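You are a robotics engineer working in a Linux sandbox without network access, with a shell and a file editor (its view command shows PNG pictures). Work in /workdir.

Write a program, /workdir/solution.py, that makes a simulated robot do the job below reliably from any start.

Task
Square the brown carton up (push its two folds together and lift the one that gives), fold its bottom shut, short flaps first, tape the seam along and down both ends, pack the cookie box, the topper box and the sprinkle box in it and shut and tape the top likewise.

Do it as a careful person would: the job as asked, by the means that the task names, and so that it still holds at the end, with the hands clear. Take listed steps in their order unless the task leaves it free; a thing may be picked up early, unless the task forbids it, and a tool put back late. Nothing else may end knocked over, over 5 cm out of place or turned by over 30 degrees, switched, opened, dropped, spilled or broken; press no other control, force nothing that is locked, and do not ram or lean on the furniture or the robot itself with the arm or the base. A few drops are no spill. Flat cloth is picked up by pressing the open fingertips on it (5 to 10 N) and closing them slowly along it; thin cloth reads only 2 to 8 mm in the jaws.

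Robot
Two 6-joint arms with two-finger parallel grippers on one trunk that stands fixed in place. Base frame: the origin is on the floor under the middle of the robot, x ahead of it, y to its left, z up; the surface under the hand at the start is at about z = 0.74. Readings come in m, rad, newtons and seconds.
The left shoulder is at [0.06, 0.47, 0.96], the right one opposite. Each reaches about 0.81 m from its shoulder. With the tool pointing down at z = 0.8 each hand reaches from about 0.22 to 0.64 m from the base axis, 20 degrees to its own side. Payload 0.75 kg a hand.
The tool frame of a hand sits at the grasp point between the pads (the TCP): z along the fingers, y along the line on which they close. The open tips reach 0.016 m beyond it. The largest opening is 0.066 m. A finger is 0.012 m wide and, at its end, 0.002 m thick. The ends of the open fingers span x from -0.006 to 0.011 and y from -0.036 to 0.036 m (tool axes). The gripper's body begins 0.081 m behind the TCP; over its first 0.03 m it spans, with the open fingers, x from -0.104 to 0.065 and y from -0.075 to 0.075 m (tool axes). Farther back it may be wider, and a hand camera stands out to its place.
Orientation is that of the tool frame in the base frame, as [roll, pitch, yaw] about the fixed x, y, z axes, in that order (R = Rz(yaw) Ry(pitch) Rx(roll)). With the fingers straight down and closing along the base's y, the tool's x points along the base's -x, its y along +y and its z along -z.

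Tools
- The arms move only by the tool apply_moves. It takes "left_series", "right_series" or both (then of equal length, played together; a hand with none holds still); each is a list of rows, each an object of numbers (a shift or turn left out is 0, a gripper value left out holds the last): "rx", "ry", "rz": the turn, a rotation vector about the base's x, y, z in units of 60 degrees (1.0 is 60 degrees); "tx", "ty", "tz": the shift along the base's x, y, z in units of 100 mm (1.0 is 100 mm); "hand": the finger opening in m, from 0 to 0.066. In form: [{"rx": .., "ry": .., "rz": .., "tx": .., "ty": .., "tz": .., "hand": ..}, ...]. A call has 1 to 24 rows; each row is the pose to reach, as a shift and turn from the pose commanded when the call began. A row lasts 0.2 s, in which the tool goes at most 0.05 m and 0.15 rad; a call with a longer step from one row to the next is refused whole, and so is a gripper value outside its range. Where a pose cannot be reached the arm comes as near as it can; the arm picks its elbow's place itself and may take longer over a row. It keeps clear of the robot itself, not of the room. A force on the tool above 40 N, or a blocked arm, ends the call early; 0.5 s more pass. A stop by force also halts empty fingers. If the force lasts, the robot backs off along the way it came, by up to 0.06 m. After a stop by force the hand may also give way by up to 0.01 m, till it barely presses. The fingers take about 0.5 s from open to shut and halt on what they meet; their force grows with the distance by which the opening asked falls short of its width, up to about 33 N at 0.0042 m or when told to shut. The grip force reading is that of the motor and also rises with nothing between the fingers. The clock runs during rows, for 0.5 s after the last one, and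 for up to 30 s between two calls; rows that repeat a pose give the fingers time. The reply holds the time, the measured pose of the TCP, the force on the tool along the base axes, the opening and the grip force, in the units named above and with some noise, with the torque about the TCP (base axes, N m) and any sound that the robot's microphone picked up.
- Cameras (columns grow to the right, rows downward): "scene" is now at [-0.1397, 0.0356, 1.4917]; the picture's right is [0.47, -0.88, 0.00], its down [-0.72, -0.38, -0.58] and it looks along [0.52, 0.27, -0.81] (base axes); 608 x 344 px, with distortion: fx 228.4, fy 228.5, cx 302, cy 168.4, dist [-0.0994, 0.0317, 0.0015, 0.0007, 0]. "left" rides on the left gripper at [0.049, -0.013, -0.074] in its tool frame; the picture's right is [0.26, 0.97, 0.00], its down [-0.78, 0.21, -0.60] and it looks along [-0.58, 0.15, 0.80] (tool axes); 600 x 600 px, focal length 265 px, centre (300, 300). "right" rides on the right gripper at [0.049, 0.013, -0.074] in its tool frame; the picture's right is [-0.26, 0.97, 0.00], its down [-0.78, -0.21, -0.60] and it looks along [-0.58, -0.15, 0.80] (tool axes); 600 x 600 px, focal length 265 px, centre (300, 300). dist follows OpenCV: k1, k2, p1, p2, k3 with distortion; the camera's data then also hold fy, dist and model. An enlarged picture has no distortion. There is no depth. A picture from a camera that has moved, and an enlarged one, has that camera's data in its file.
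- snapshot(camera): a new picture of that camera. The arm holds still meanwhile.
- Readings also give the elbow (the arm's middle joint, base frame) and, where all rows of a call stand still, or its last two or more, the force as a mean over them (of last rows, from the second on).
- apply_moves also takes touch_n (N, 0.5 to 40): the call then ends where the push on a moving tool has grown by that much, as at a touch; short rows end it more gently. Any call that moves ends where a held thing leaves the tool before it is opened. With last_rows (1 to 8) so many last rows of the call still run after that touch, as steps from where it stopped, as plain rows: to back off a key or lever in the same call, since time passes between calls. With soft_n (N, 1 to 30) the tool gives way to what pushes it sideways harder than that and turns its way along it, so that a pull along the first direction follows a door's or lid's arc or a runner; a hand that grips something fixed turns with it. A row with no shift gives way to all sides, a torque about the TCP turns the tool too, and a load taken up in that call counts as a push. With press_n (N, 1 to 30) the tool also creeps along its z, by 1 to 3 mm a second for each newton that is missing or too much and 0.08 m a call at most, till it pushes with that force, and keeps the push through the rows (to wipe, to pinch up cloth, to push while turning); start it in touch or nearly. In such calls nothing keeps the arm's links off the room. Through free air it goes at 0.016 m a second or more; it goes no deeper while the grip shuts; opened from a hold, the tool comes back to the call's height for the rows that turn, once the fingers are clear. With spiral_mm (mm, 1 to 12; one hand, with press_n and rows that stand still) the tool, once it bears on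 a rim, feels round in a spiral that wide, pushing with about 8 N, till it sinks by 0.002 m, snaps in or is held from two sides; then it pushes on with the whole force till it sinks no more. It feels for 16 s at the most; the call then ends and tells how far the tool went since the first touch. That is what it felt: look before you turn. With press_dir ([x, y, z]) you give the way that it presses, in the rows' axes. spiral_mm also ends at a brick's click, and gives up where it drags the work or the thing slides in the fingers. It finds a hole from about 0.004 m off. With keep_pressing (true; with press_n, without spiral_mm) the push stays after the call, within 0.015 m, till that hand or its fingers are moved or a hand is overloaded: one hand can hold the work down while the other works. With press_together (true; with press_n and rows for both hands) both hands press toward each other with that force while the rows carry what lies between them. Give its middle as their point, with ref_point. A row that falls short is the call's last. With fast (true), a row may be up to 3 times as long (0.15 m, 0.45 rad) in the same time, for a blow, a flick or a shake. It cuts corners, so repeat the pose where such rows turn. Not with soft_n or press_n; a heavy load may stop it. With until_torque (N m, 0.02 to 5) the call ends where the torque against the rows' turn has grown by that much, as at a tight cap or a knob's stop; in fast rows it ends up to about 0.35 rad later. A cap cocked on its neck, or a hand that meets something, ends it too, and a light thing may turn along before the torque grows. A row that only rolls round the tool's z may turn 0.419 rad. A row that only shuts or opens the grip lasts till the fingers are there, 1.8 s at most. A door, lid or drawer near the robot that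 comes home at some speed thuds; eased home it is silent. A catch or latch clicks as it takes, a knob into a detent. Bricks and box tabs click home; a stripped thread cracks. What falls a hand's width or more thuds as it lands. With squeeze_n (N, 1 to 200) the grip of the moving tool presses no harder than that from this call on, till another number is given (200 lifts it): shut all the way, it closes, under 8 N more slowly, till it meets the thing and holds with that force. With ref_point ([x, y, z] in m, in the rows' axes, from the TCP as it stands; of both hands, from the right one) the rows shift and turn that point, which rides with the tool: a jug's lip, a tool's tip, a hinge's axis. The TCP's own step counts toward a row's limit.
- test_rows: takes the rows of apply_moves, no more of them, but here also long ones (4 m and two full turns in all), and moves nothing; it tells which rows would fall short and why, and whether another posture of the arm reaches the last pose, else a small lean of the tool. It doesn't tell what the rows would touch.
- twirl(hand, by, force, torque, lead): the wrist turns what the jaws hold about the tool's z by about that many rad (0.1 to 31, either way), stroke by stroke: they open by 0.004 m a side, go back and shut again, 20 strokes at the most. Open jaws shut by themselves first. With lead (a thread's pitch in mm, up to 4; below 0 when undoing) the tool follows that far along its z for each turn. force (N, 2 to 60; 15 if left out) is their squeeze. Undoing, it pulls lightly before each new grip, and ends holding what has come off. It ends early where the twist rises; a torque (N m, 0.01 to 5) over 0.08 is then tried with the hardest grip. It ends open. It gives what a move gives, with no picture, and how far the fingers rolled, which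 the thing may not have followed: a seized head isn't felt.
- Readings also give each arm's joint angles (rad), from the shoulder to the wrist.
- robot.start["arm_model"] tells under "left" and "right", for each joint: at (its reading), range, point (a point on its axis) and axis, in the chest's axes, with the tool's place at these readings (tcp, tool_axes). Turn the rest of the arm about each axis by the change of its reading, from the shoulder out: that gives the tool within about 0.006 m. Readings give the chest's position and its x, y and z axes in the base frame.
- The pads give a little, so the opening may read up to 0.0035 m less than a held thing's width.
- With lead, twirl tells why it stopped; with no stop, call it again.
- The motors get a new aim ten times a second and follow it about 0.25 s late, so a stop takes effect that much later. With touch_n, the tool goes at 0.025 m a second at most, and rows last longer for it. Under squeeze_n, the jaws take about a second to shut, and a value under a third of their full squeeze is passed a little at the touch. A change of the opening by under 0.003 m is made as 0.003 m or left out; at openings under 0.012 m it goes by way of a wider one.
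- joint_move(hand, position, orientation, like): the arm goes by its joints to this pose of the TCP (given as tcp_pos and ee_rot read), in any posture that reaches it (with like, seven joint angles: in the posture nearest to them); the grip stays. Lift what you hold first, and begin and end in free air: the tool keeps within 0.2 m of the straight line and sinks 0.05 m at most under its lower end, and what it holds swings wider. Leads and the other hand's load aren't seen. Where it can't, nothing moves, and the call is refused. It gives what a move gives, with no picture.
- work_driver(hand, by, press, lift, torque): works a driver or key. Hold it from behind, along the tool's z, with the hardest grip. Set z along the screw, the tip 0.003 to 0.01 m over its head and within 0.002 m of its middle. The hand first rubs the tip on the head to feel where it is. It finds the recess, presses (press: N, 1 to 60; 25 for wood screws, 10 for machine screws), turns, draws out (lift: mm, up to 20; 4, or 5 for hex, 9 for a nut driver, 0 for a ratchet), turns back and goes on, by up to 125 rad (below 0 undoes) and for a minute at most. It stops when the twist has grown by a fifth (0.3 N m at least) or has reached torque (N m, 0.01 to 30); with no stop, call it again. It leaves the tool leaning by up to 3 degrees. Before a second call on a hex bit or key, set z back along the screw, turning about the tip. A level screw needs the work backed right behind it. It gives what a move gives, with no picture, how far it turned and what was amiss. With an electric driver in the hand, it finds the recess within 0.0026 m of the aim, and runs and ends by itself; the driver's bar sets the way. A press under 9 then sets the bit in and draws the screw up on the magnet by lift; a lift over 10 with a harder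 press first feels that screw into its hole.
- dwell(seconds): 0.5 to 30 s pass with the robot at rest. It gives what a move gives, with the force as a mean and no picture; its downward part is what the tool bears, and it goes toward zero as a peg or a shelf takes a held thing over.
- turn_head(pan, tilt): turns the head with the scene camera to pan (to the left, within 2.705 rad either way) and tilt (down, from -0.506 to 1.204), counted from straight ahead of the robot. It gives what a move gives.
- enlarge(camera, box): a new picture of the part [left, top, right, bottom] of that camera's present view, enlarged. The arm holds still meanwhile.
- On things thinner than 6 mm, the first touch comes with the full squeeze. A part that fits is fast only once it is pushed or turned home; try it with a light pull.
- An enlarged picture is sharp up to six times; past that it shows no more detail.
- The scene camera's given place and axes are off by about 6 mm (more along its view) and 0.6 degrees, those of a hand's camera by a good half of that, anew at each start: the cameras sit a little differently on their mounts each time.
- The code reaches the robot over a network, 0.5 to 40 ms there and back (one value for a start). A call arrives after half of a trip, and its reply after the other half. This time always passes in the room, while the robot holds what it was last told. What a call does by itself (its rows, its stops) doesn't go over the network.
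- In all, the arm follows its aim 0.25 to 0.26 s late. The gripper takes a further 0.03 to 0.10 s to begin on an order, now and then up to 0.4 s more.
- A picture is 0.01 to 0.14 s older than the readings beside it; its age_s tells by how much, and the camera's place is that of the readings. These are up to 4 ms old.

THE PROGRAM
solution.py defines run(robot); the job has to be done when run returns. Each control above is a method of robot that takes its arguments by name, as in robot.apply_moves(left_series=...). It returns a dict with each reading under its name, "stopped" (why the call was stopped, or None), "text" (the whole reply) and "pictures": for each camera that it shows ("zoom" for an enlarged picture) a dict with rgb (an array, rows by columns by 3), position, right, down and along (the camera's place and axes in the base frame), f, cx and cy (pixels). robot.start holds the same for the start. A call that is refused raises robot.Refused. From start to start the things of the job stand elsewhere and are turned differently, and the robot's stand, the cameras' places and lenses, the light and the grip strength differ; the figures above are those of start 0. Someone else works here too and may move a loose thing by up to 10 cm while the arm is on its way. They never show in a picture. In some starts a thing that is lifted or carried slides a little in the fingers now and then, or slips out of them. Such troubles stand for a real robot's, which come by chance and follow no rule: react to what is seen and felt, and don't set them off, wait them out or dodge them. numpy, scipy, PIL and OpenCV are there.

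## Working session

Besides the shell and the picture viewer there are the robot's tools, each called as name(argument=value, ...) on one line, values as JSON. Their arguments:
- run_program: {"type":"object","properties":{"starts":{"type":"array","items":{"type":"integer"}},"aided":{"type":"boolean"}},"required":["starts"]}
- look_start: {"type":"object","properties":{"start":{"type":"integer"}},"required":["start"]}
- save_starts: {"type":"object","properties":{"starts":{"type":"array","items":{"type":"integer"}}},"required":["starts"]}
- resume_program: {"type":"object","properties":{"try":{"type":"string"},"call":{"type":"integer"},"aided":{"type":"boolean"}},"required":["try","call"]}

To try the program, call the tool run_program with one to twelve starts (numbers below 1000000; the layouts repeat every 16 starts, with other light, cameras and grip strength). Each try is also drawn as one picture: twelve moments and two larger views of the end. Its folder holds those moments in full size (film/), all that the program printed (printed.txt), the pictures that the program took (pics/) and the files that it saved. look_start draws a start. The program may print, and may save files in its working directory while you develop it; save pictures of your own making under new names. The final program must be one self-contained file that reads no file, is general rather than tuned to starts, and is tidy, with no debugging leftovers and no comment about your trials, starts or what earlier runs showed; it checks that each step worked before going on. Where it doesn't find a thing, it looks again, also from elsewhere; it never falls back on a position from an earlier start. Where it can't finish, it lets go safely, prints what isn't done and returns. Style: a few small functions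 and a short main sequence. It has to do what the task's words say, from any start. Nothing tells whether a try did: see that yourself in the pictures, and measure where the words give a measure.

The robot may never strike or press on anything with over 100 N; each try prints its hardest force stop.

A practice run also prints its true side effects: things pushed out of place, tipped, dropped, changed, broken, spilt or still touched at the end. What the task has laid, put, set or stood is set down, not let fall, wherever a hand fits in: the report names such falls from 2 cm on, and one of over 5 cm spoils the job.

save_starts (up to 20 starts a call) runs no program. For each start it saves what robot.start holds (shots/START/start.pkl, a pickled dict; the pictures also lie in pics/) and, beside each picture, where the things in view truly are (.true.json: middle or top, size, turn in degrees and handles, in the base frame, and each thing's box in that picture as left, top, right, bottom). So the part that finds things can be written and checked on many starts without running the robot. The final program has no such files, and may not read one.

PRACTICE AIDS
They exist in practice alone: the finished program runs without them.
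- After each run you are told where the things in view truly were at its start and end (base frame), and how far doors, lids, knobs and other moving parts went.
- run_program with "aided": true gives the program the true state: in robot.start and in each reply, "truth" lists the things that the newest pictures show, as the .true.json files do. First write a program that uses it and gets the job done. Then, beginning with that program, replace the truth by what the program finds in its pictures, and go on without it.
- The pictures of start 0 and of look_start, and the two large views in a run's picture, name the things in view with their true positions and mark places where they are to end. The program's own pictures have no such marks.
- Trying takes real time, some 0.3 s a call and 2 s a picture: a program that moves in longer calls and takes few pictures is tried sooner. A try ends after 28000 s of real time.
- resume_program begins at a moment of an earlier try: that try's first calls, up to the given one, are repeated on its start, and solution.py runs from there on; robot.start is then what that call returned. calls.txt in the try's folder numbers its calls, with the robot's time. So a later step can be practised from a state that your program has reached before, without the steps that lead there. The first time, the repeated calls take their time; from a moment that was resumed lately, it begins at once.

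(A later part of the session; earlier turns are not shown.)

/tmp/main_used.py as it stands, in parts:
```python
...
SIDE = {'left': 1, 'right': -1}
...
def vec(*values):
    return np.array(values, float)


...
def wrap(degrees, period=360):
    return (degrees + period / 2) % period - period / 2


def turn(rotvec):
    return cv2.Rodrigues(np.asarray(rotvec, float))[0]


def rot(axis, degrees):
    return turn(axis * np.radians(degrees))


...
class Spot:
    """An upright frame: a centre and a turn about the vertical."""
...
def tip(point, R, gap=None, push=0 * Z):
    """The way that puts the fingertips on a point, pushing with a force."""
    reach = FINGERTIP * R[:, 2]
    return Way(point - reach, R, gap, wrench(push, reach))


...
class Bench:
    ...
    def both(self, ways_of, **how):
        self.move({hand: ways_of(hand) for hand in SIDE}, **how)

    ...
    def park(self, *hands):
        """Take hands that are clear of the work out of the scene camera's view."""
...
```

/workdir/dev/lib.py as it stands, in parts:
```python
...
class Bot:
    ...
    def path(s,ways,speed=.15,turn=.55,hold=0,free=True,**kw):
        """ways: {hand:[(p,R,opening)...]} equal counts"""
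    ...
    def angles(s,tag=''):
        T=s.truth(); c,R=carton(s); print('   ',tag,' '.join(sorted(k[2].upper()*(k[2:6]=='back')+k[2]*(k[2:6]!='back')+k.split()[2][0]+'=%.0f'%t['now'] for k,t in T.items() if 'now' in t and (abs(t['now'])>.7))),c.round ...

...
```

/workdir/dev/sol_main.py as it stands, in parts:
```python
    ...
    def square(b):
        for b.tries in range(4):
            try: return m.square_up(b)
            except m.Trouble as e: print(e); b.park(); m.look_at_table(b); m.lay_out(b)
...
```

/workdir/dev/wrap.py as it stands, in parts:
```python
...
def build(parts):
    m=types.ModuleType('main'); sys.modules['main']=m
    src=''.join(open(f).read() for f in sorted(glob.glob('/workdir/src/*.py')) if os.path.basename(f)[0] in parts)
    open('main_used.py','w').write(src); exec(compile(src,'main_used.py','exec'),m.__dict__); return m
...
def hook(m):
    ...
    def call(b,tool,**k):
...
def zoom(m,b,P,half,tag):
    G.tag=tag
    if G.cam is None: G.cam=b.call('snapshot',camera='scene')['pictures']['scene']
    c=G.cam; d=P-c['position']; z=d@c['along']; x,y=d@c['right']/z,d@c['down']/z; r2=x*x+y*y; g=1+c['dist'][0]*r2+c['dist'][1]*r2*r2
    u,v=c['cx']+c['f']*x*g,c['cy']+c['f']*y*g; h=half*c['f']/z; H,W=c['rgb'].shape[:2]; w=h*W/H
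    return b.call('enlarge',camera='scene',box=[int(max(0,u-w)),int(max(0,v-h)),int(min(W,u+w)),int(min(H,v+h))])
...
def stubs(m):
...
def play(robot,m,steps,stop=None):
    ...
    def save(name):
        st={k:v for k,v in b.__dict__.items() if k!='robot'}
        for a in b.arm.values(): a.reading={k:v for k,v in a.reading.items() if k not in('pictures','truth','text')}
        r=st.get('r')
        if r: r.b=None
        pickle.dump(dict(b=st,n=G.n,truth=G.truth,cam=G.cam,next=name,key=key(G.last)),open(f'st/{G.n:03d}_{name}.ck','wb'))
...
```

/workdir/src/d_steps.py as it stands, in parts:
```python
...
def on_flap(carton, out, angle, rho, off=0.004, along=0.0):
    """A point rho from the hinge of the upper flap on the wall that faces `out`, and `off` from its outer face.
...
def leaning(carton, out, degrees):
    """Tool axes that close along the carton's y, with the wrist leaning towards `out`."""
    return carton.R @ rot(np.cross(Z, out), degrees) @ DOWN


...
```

View /workdir/v/a.png

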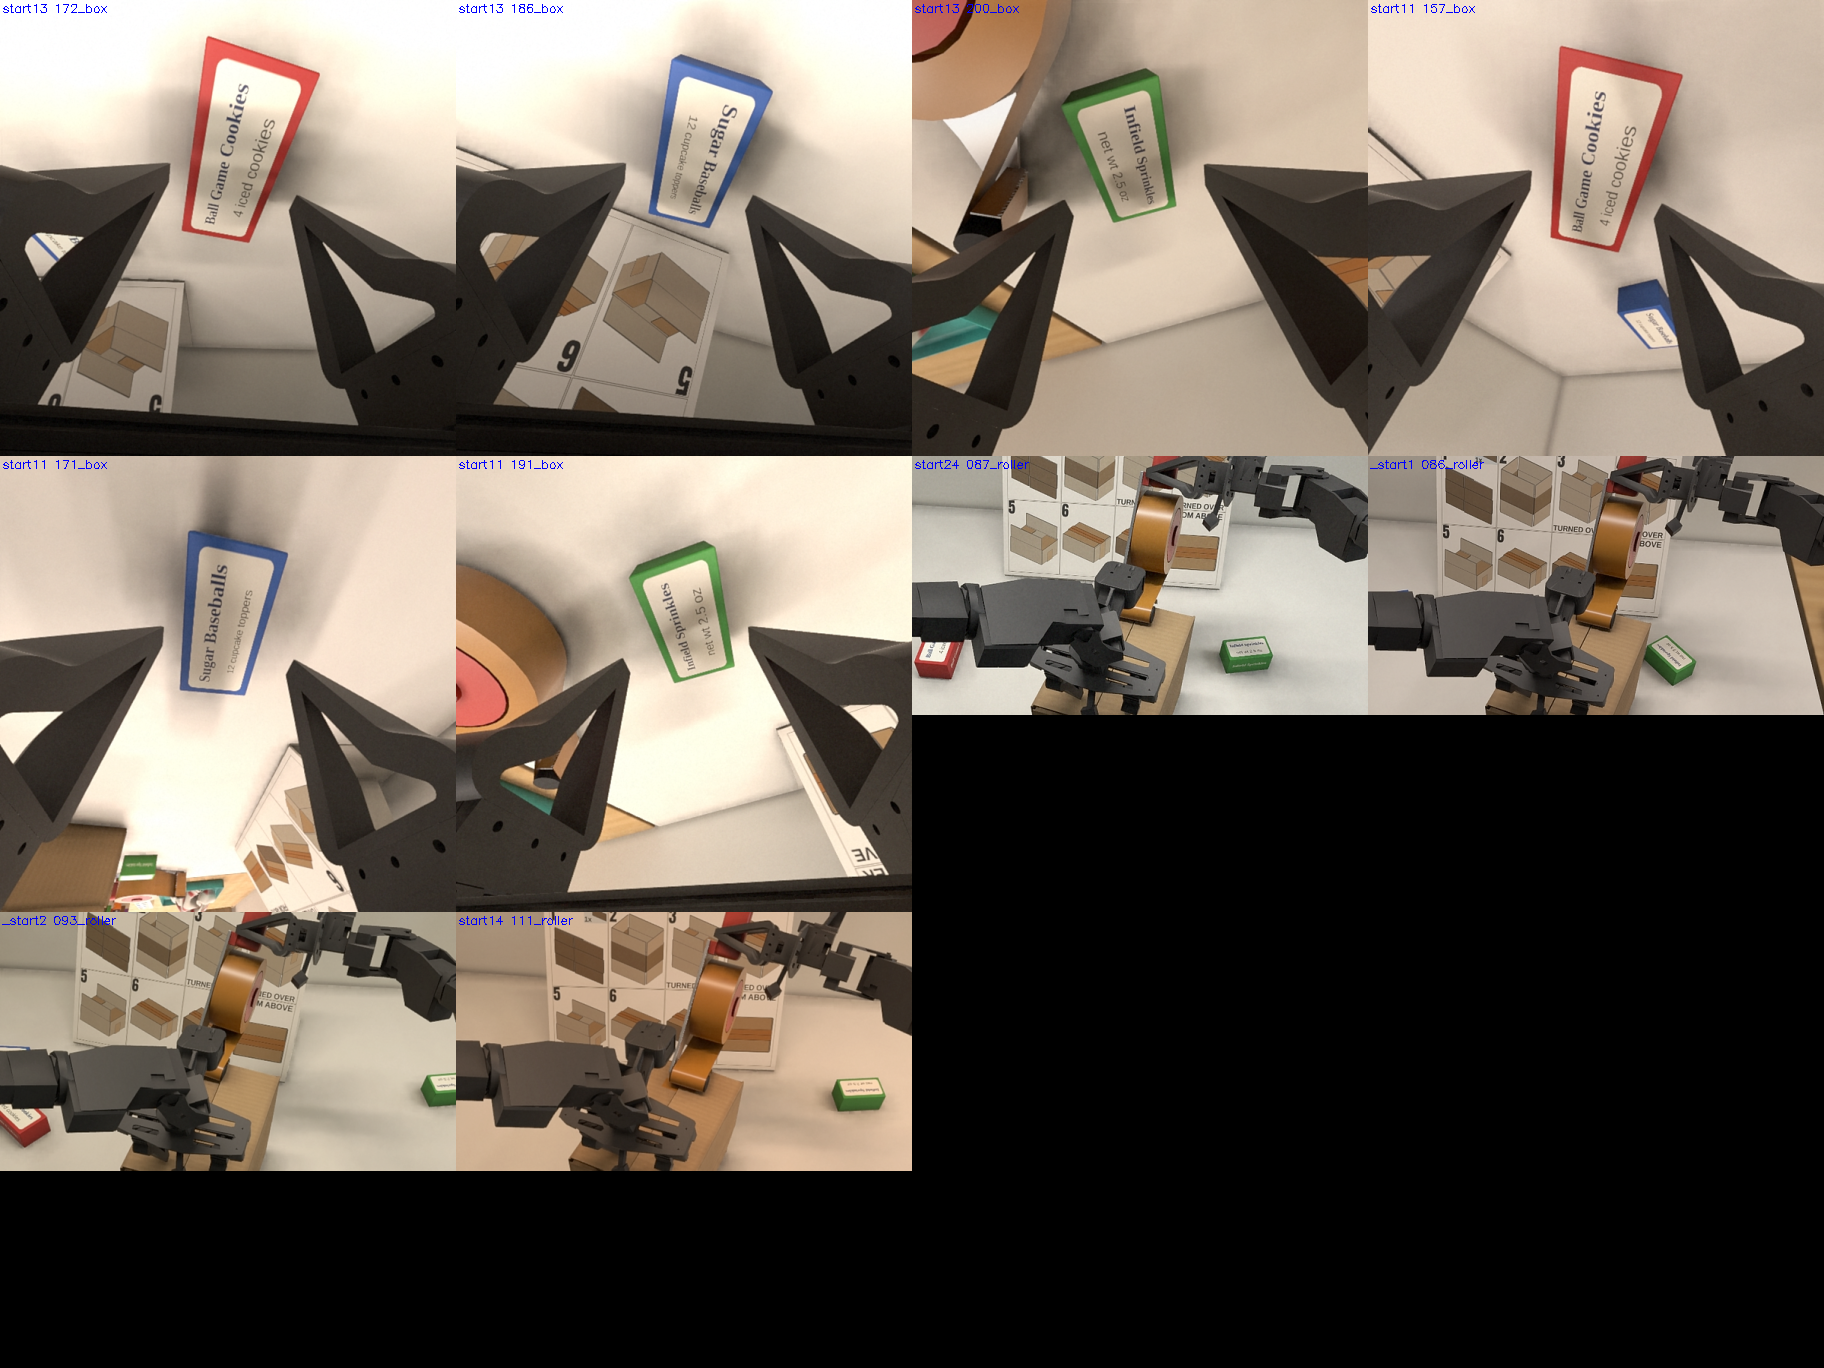

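```bash
cd /workdir; grep -l dist shots/*/pics/000_left.json | wc -l; python - <<'E'
import json,glob
print(sorted(round(json.load(open(f))['f']) for f in glob.glob('/workdir/shots/*/pics/000_left.json')))
print(open('/workdir/shots/105/pics/000_left.json').read())
E
cat > src/c_see.py <<'E'


# ---------------------------------------------------------------- pictures

# Tints as the logarithms of red and of blue over green, against the white of the table.
WHITE, CARD, TAPE, RED, BLUE, GREEN, DARK = range(7)
TINTS = np.array([(0, 0), (0.2, -0.3), (0.42, -0.75), (0.85, -0.1), (-0.3, 0.45), (-0.42, -0.55)], np.float32)
BOX_COLOURS = dict(zip(BOXES, (RED, BLUE, GREEN)))
BROWN = (CARD, TAPE)


class View:
    """A picture, its pixels sorted by colour, and its camera, whose mount is off by a known turn and shift."""

    def __init__(self, picture, mount=np.zeros(6)):
        axes = np.array([picture[key] for key in ('right', 'down', 'along')])
        self.axes, self.position = turn(mount[:3]) @ axes, picture['position'] + mount[3:] @ axes
        self.lens = np.array([[picture['f'], 0, picture['cx']], [0, picture.get('fy', picture['f']), picture['cy']], [0, 0, 1.0]])
        self.dist = np.array(picture.get('dist', np.zeros(5)), float)
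        rgb = cv2.GaussianBlur(picture['rgb'].astype(np.float32), (0, 0), 0.6)
        logs, unclipped = np.log(rgb + 3), rgb.max(-1) < 250
        logs -= np.median(logs[unclipped & (rgb[..., 2] >= np.percentile(rgb[unclipped, 2], 80))], 0)
        self.light = logs[..., 1]
        self.colour = np.argmin(np.square((logs[..., ::2] - logs[..., 1:2])[:, :, None] - TINTS).sum(-1), -1)
        self.colour[(self.colour == WHITE) & (self.light < -0.85)] = DARK
        self.colour[rgb[..., 1] > 240] = WHITE

    def pixels(self, points):
        local = (np.reshape(points, (-1, 3)) - self.position) @ self.axes.T
        local[:, 2] = np.maximum(local[:, 2], 0.01)
        if self.dist.any():
            return cv2.projectPoints(local, 0 * Z, 0 * Z, self.lens, self.dist)[0][:, 0] - 0.5
        return (local / local[:, 2:] @ self.lens.T)[:, :2] - 0.5

    def sample(self, image, points):
        """The image's values at a grid of points."""
        where = self.pixels(points).reshape(*points.shape[:2], 2).astype(np.float32)
        return cv2.remap(image.astype(np.float32), where, None, cv2.INTER_LINEAR)

    def votes(self, colours):
        """For a thing of these colours: 1 where they show, 0 where the dark robot may hide it, else -1."""
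        return np.where(np.isin(self.colour, colours), 1, np.where(self.colour == DARK, 0, -1)).astype(np.float32)

    def paint(self, parts, kinds):
        """Draw convex parts (corners, colours) over one another, each by the number of its colours."""
        canvas = np.zeros(self.colour.shape, np.uint8)
        for corners, colours in parts:
            hull = cv2.convexHull((np.clip(self.pixels(corners), -2000, 2000) * 16).round().astype(np.int32))
            cv2.fillConvexPoly(canvas, hull, 1 + kinds.index(colours) if colours else 0, shift=4)
        return canvas

    def fit(self, model, guesses, steps):
        """The values for which the model's parts cover their colours best, and how well they do, from 0 to 1."""
        kinds = list({colours for _, colours in model(*guesses[0]) if colours})
        votes = [self.votes(colours) for colours in kinds]

        def score(values):
            canvas = self.paint(model(*values), kinds)
            left, top, width, height = cv2.boundingRect(canvas)
            window = np.s_[top:top + height, left:left + width]
            return sum(image[window][canvas[window] == k + 1].sum() for k, image in enumerate(votes))

        rough = max((climb(score, guess, steps, (2, 1, 0.5)) for guess in guesses), key=score)
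        best = climb(score, rough, steps, (1, 0.5, 0.25, 0.12, 0.06))
        canvas = self.paint(model(*best), kinds)
        inside = np.concatenate([image[canvas == k + 1] for k, image in enumerate(votes)])
        rim = np.max(votes, 0)[cv2.dilate(canvas, np.ones((11, 11))) > cv2.dilate(canvas, np.ones((5, 5))) * 9]
        return best, (inside > 0).sum() / max(1, (inside != 0).sum(), 0.4 * len(inside)) - (rim > 0).sum() / max(1, len(rim))


def climb(score, start, steps, scales):
    """Pattern search along each value, and along mixtures of them."""
    values, top = np.array(start, float), score(start)
    mixtures = np.random.default_rng(0).normal(0, 0.7, (len(scales), 2 * len(steps), len(steps)))
    for scale, mixture in zip(scales, mixtures):
        for _ in range(12):
            before = top
            for move in np.vstack([np.eye(len(steps)), mixture]) * steps * scale:
                for other in (values + move, values - move):
                    if (value := score(other)) > top:
                        values, top = other, value
                        break
            if top == before:
                break
    return values


def grid(xs, ys, z):
    return np.stack(np.broadcast_arrays(xs[:, None], ys, z), -1)


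def block(low, high):
    return np.array([(x, y, z) for x in (low[0], high[0]) for y in (low[1], high[1]) for z in (low[2], high[2])], float)


def drum(middle, size, half_height):
    return np.array([vec(*middle[:2], z) + size * vec(cos(a), sin(a), 0) for a in range(0, 360, 20)
                     for z in np.atleast_1d(half_height) * (-1, 1)])


def placed(parts, centre, R):
    return [(centre + corners @ R.T, colours) for corners, colours in parts]


def standing(parts, height):
    """The model of a thing that stands with its origin at a height, by x, y and its turn."""
    return lambda x, y, yaw: placed(parts, vec(x, y, height), rot(Z, yaw))


# ---------------------------------------------------------------- what the things look like

def box_parts(name):
    half = BOXES[name] / 2
    label = half * (0.88, 0.82, 1)
    return [(block(-half, half), (BOX_COLOURS[name],)), (block(label * (-1, -1, 1), label), None)]


FLAT_PARTS = [(block((*-FLAT_HALF, 0), (*FLAT_HALF, FLAT_TOP - 0.002)), BROWN)]
GUN_PARTS = [(drum((0.033, 0.009), 0.0535, 0.025), (CARD, TAPE, RED)),
             (block((-0.153, -0.028, -0.015), (-0.028, -0.006, 0.015)), (RED,))]


def carton_parts(low, high, skew, flaps=()):
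    """The walls from one height to another, out of square by an angle, and flaps (outward, angle) on them."""
    shear = np.array([[1, sin(skew), 0], [0, cos(skew), 0], [0, 0, 1]])
    parts = [block((-END, -HALF_WIDTH - 0.002, low), (END, HALF_WIDTH + 0.002, high))]
    for out, angle in flaps:
        half = HALF_WIDTH - 0.004 if out[0] else HALF_LENGTH - 0.002
        parts.append(np.array([on_flap(Spot(0 * Z, 0), out, angle, rho, off, along) for rho in (0, FLAP)
                               for off in (-0.002, 0.002) for along in (-half, half)]))
    return [(corners @ shear.T, BROWN) for corners in parts]


TIPS = LONG_HINGE + FLAP
# For each state: the height of the carton's middle, how it is tipped over, and its parts by skew and by flap angles.
SHAPES = {
    'tube': (None, rot(Y, -90) @ rot(Z, -90), lambda skew, *_: carton_parts(-TIPS, TIPS, skew)),
    'open': (ON_FLAPS, np.eye(3), lambda skew, *_: carton_parts(-TIPS, TIPS, skew)),
    'tucked': (ON_FLAPS, np.eye(3), lambda skew, a, b: carton_parts(-TIPS, LONG_HINGE, skew, ((Y, a), (-Y, b)))),
    'bottom shut': (ON_FLAPS, np.eye(3), lambda skew, *_: carton_parts(-TIPS, LID, skew)),
    'on end': (ON_END, rot(Y, -90), lambda *_: carton_parts(-LID, TIPS, 0)),
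    'upright': (ON_BOTTOM, np.eye(3), lambda _, a, b: carton_parts(-LID, LONG_HINGE, 0, ((Y, a), (-Y, b), (X, 0), (-X, 0)))),
    'top shut': (ON_BOTTOM, np.eye(3), lambda *_: carton_parts(-LID, LID, 0)),
}


def fit_carton(view, state, guesses, splay=0):
    height, tipped, parts = SHAPES[state]

    def model(x, y, yaw, skew, a, b):
        z = height or TABLE + 0.002 + HALF_WIDTH * cos(skew)
        return placed(parts(skew, a, b), vec(x, y, z), rot(Z, yaw) @ tipped)

    return view.fit(model, [(*guess.c[:2], guess.yaw, 0, -splay, -splay) for guess in guesses], (0.01, 0.01, 4, 4, 8, 8))


def spots_of(view, colours, size, height, right_end):
    """The place on the table where the colours fill a square of this size best."""
    points = grid(np.arange(0.2, 0.74, 0.004), np.arange(right_end, 0.6, 0.004), height)
    share = cv2.GaussianBlur(view.sample(np.isin(view.colour, colours), points), (0, 0), size / 0.012)
    return points.reshape(-1, 3)[np.argmax(share)]
E
cat > dev/vt.py <<'E'
import sys,glob,pickle,time,os; sys.path.insert(0,'/workdir/dev')
import numpy as np,cv2,wrap
from PIL import Image
os.chdir('/workdir/v'); m=wrap.build('abcdef'); os.chdir('/workdir')
PAL=np.array([(255,255,255),(150,110,70),(255,150,0),(255,0,0),(0,0,255),(0,200,0),(40,40,40)],'uint8')
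def load(f):
    d=pickle.load(open(f,'rb')); wrap.G.now=d['truth']; return d
def overlay(im,v,parts,col=(0,255,255)):
    for c,k in parts: cv2.polylines(im,[cv2.convexHull((v.pixels(c)*16).round().astype(np.int32))],True,col,1,cv2.LINE_AA,4)
    return im
def montage(ims,cols,s=1):
    ims=[cv2.resize(i,(int(608*s),int(608*s*i.shape[0]/i.shape[1])),interpolation=cv2.INTER_AREA) for i in ims]
    H=max(i.shape[0] for i in ims); ims=[np.pad(i,((0,H-i.shape[0]),(0,0),(0,0))) for i in ims]
    while len(ims)%cols: ims.append(ims[0]*0)
    Image.fromarray(np.vstack([np.hstack(ims[i:i+cols]) for i in range(0,len(ims),cols)])).save('/workdir/v/a.png')
E
python - <<'E'
import sys; sys.path.insert(0,'/workdir/dev')
from vt import *
fs=[sorted(glob.glob(f'runs/056_start{s}/see/*{t}*'))[0] for s,t in((14,'04_table'),(24,'04_table'),(2,'04_table'),(14,'roller'),(24,'roller'),(2,'roller'),(1,'tube'),(14,'held'),(13,'141'))]
montage([PAL[m.View(load(f)['pic']).colour] for f in fs],3,.9)
E
```

```text
0
[265, 265, 265, 265, 265, 265, 265, 265, 265, 265, 265, 265, 265, 265, 265, 265, 265, 265, 265, 265, 265, 265, 265, 265, 265, 265, 265, 265, 265, 265, 265, 265, 265, 265, 265, 265]
{"position": [0.3344, 0.2948, 1.108], "right": [-0.2529, 0.9674, 0.0135], "down": [0.7877, 0.1979, 0.5835], "along": [0.5618, 0.1583, -0.812], "f": 265.0, "cx": 300.0, "cy": 300.0, "age_s": 0.029}
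```

View /workdir/v/a.png

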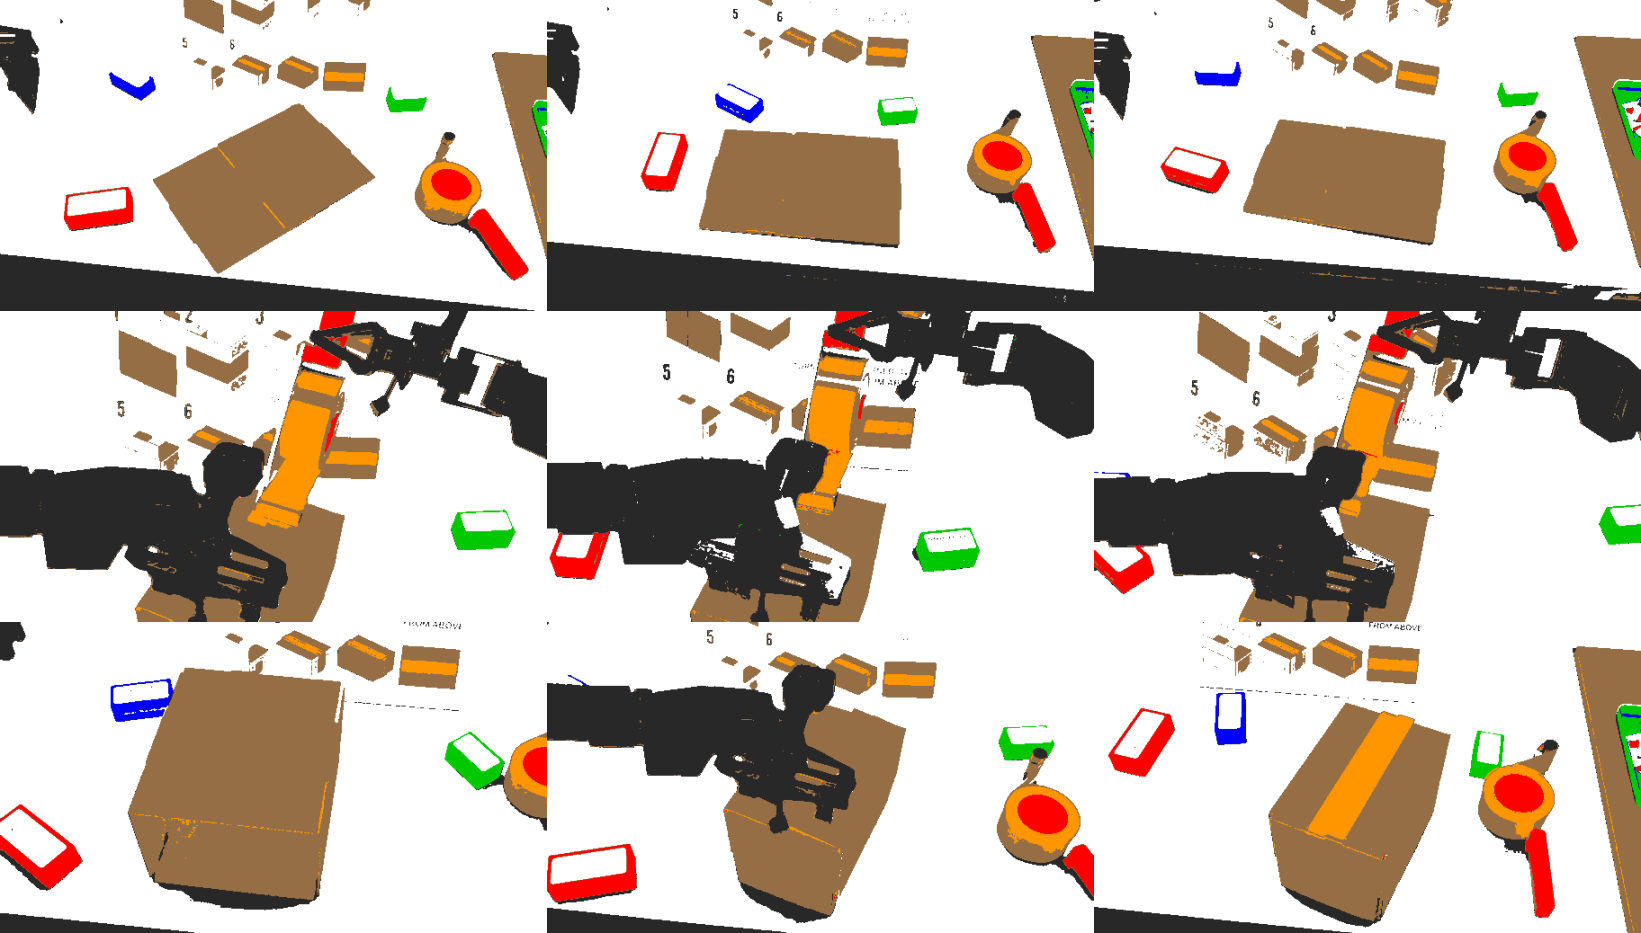

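```bash
cd /workdir; cat > dev/v1.py <<'E'
from vt import *
def truth_flat(t):
    i=t['c inside']; a=i['yaw']; c=m.vec(*i['top'])+m.rot(m.Z,a+90)@m.vec(.0415,-.075,0); return c[:2],a+90
def table(v):
    out={}
    p=m.spots_of(v,(m.TAPE,),.09,.795,-.45); out['gun']=v.fit(m.standing(m.GUN_PARTS,.769),[(*(p-m.rot(m.Z,a)@m.vec(.033,.009,0))[:2],a) for a in range(-180,180,30)],(.008,.008,6))
    r=out['gun'][0][1]-.03
    p=m.spots_of(v,(m.CARD,),.2,.75,r); out['flat']=v.fit(m.standing(m.FLAT_PARTS,.74),[(*p[:2],a) for a in range(-90,90,45)],(.015,.015,8))
    for n in m.BOXES:
        if n=='cookie box': v.colour[v.paint(m.standing(m.GUN_PARTS,.769)(*out['gun'][0]),[k for _,k in m.GUN_PARTS])>0]=m.DARK
        p=m.spots_of(v,(m.BOX_COLOURS[n],),.07,.76,r); out[n]=v.fit(m.standing(m.box_parts(n),.74+m.BOXES[n][2]/2),[(*p[:2],a) for a in range(-90,90,30)],(.008,.008,8))
    return out
if __name__=='__main__':
  seen=set()
  for f in sorted(glob.glob('runs/*/see/004_table*'))[::-1]:
    s=f.split('/')[1][9:]
    if s in seen: continue
    seen.add(s); d=load(f); t0=time.time(); v=m.View(d['pic']); o=table(v); t=d['truth']; line=f'{s:3s} {time.time()-t0:.1f}s'
    for n,(x,q) in o.items():
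        c,a=truth_flat(t) if n=='flat' else (lambda u:(u['centre'][:2],u['yaw']))(t['red tape gun' if n=='gun' else n])
        line+=f' {n[:3]} {np.round((x[:2]-c)*1000).astype(int)}{m.wrap(x[2]-a,360 if n=="gun" else 180):.0f} q{q:.2f}'
    print(line)
E
cd dev; python v1.py
```

```text
7   0.4s gun [-1  6]-1 q0.95 fla [-2  4]0 q0.98 coo [-3  6]-0 q0.87 top [-1  5]3 q0.86 spr [-1  4]-3 q0.86
24  0.4s gun [ 6 -4]-1 q0.93 fla [2 0]1 q0.99 coo [0 3]1 q0.86 top [4 3]0 q0.84 spr [ 6 -2]-0 q0.84
2   0.4s gun [1 5]-1 q0.90 fla [-3  1]-0 q0.96 coo [-10  -1]-0 q0.80 top [-8  1]4 q0.82 spr [2 5]1 q0.80
14  0.4s gun [-6 -3]-2 q0.95 fla [-2 -6]-0 q0.98 coo [-1 -4]-1 q0.85 top [ 4 -6]-5 q0.82 spr [-3 -9]-4 q0.82Traceback (most recent call last):
  File "/workdir/dev/v1.py", line 20, in <module>
    c,a=truth_flat(t) if n=='flat' else (lambda u:(u['centre'][:2],u['yaw']))(t['red tape gun' if n=='gun' else n])
                                                                              ~^^^^^^^^^^^^^^^^^^^^^^^^^^^^^^^^^^^
KeyError: 'red tape gun'
```

```bash
cd /workdir
cat > solution.py <<'E'
import sys; sys.path.insert(0,'/workdir/dev')
import wrap
def run(robot):
    m=wrap.build('abdef'); wrap.hook(m); wrap.stubs(m); Z=m.Z; vec=m.vec
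    def survey(b):
        b.call('turn_head',pan=.1,tilt=.95); b.park(); wrap.zoom(m,b,vec(.45,.04,.75),.36,'table'); wrap.zoom(m,b,vec(.45,.25,.75),.2,'tl'); wrap.zoom(m,b,vec(.45,-.15,.75),.2,'tr')
        k=m.Spot(vec(0,0,0),0)
        for tag,lean,x,ys,z in (('A',45,.42,(.09,-.09),.86),('B',22,.38,(.1,-.1),.96),('C',45,.40,(.25,-.13),.83),('D',70,.40,(.08,-.08),.87)):
            P={h:vec(x,y,z) for h,y in zip(m.SIDE,ys)}
            b.both(lambda h:[m.tip(P[h],m.leaning(k,m.SIDE[h]*m.Y,lean)@m.rot(Z,-90*m.SIDE[h]*(tag in 'BD')),0)],hold=2)
            wrap.zoom(m,b,(P['left']+P['right'])/2,.1 if tag!='C' else .14,'tip'+tag)
    wrap.play(robot,m,[('survey',survey),('end',None)],'end')
E
```

```text
(no output)
```

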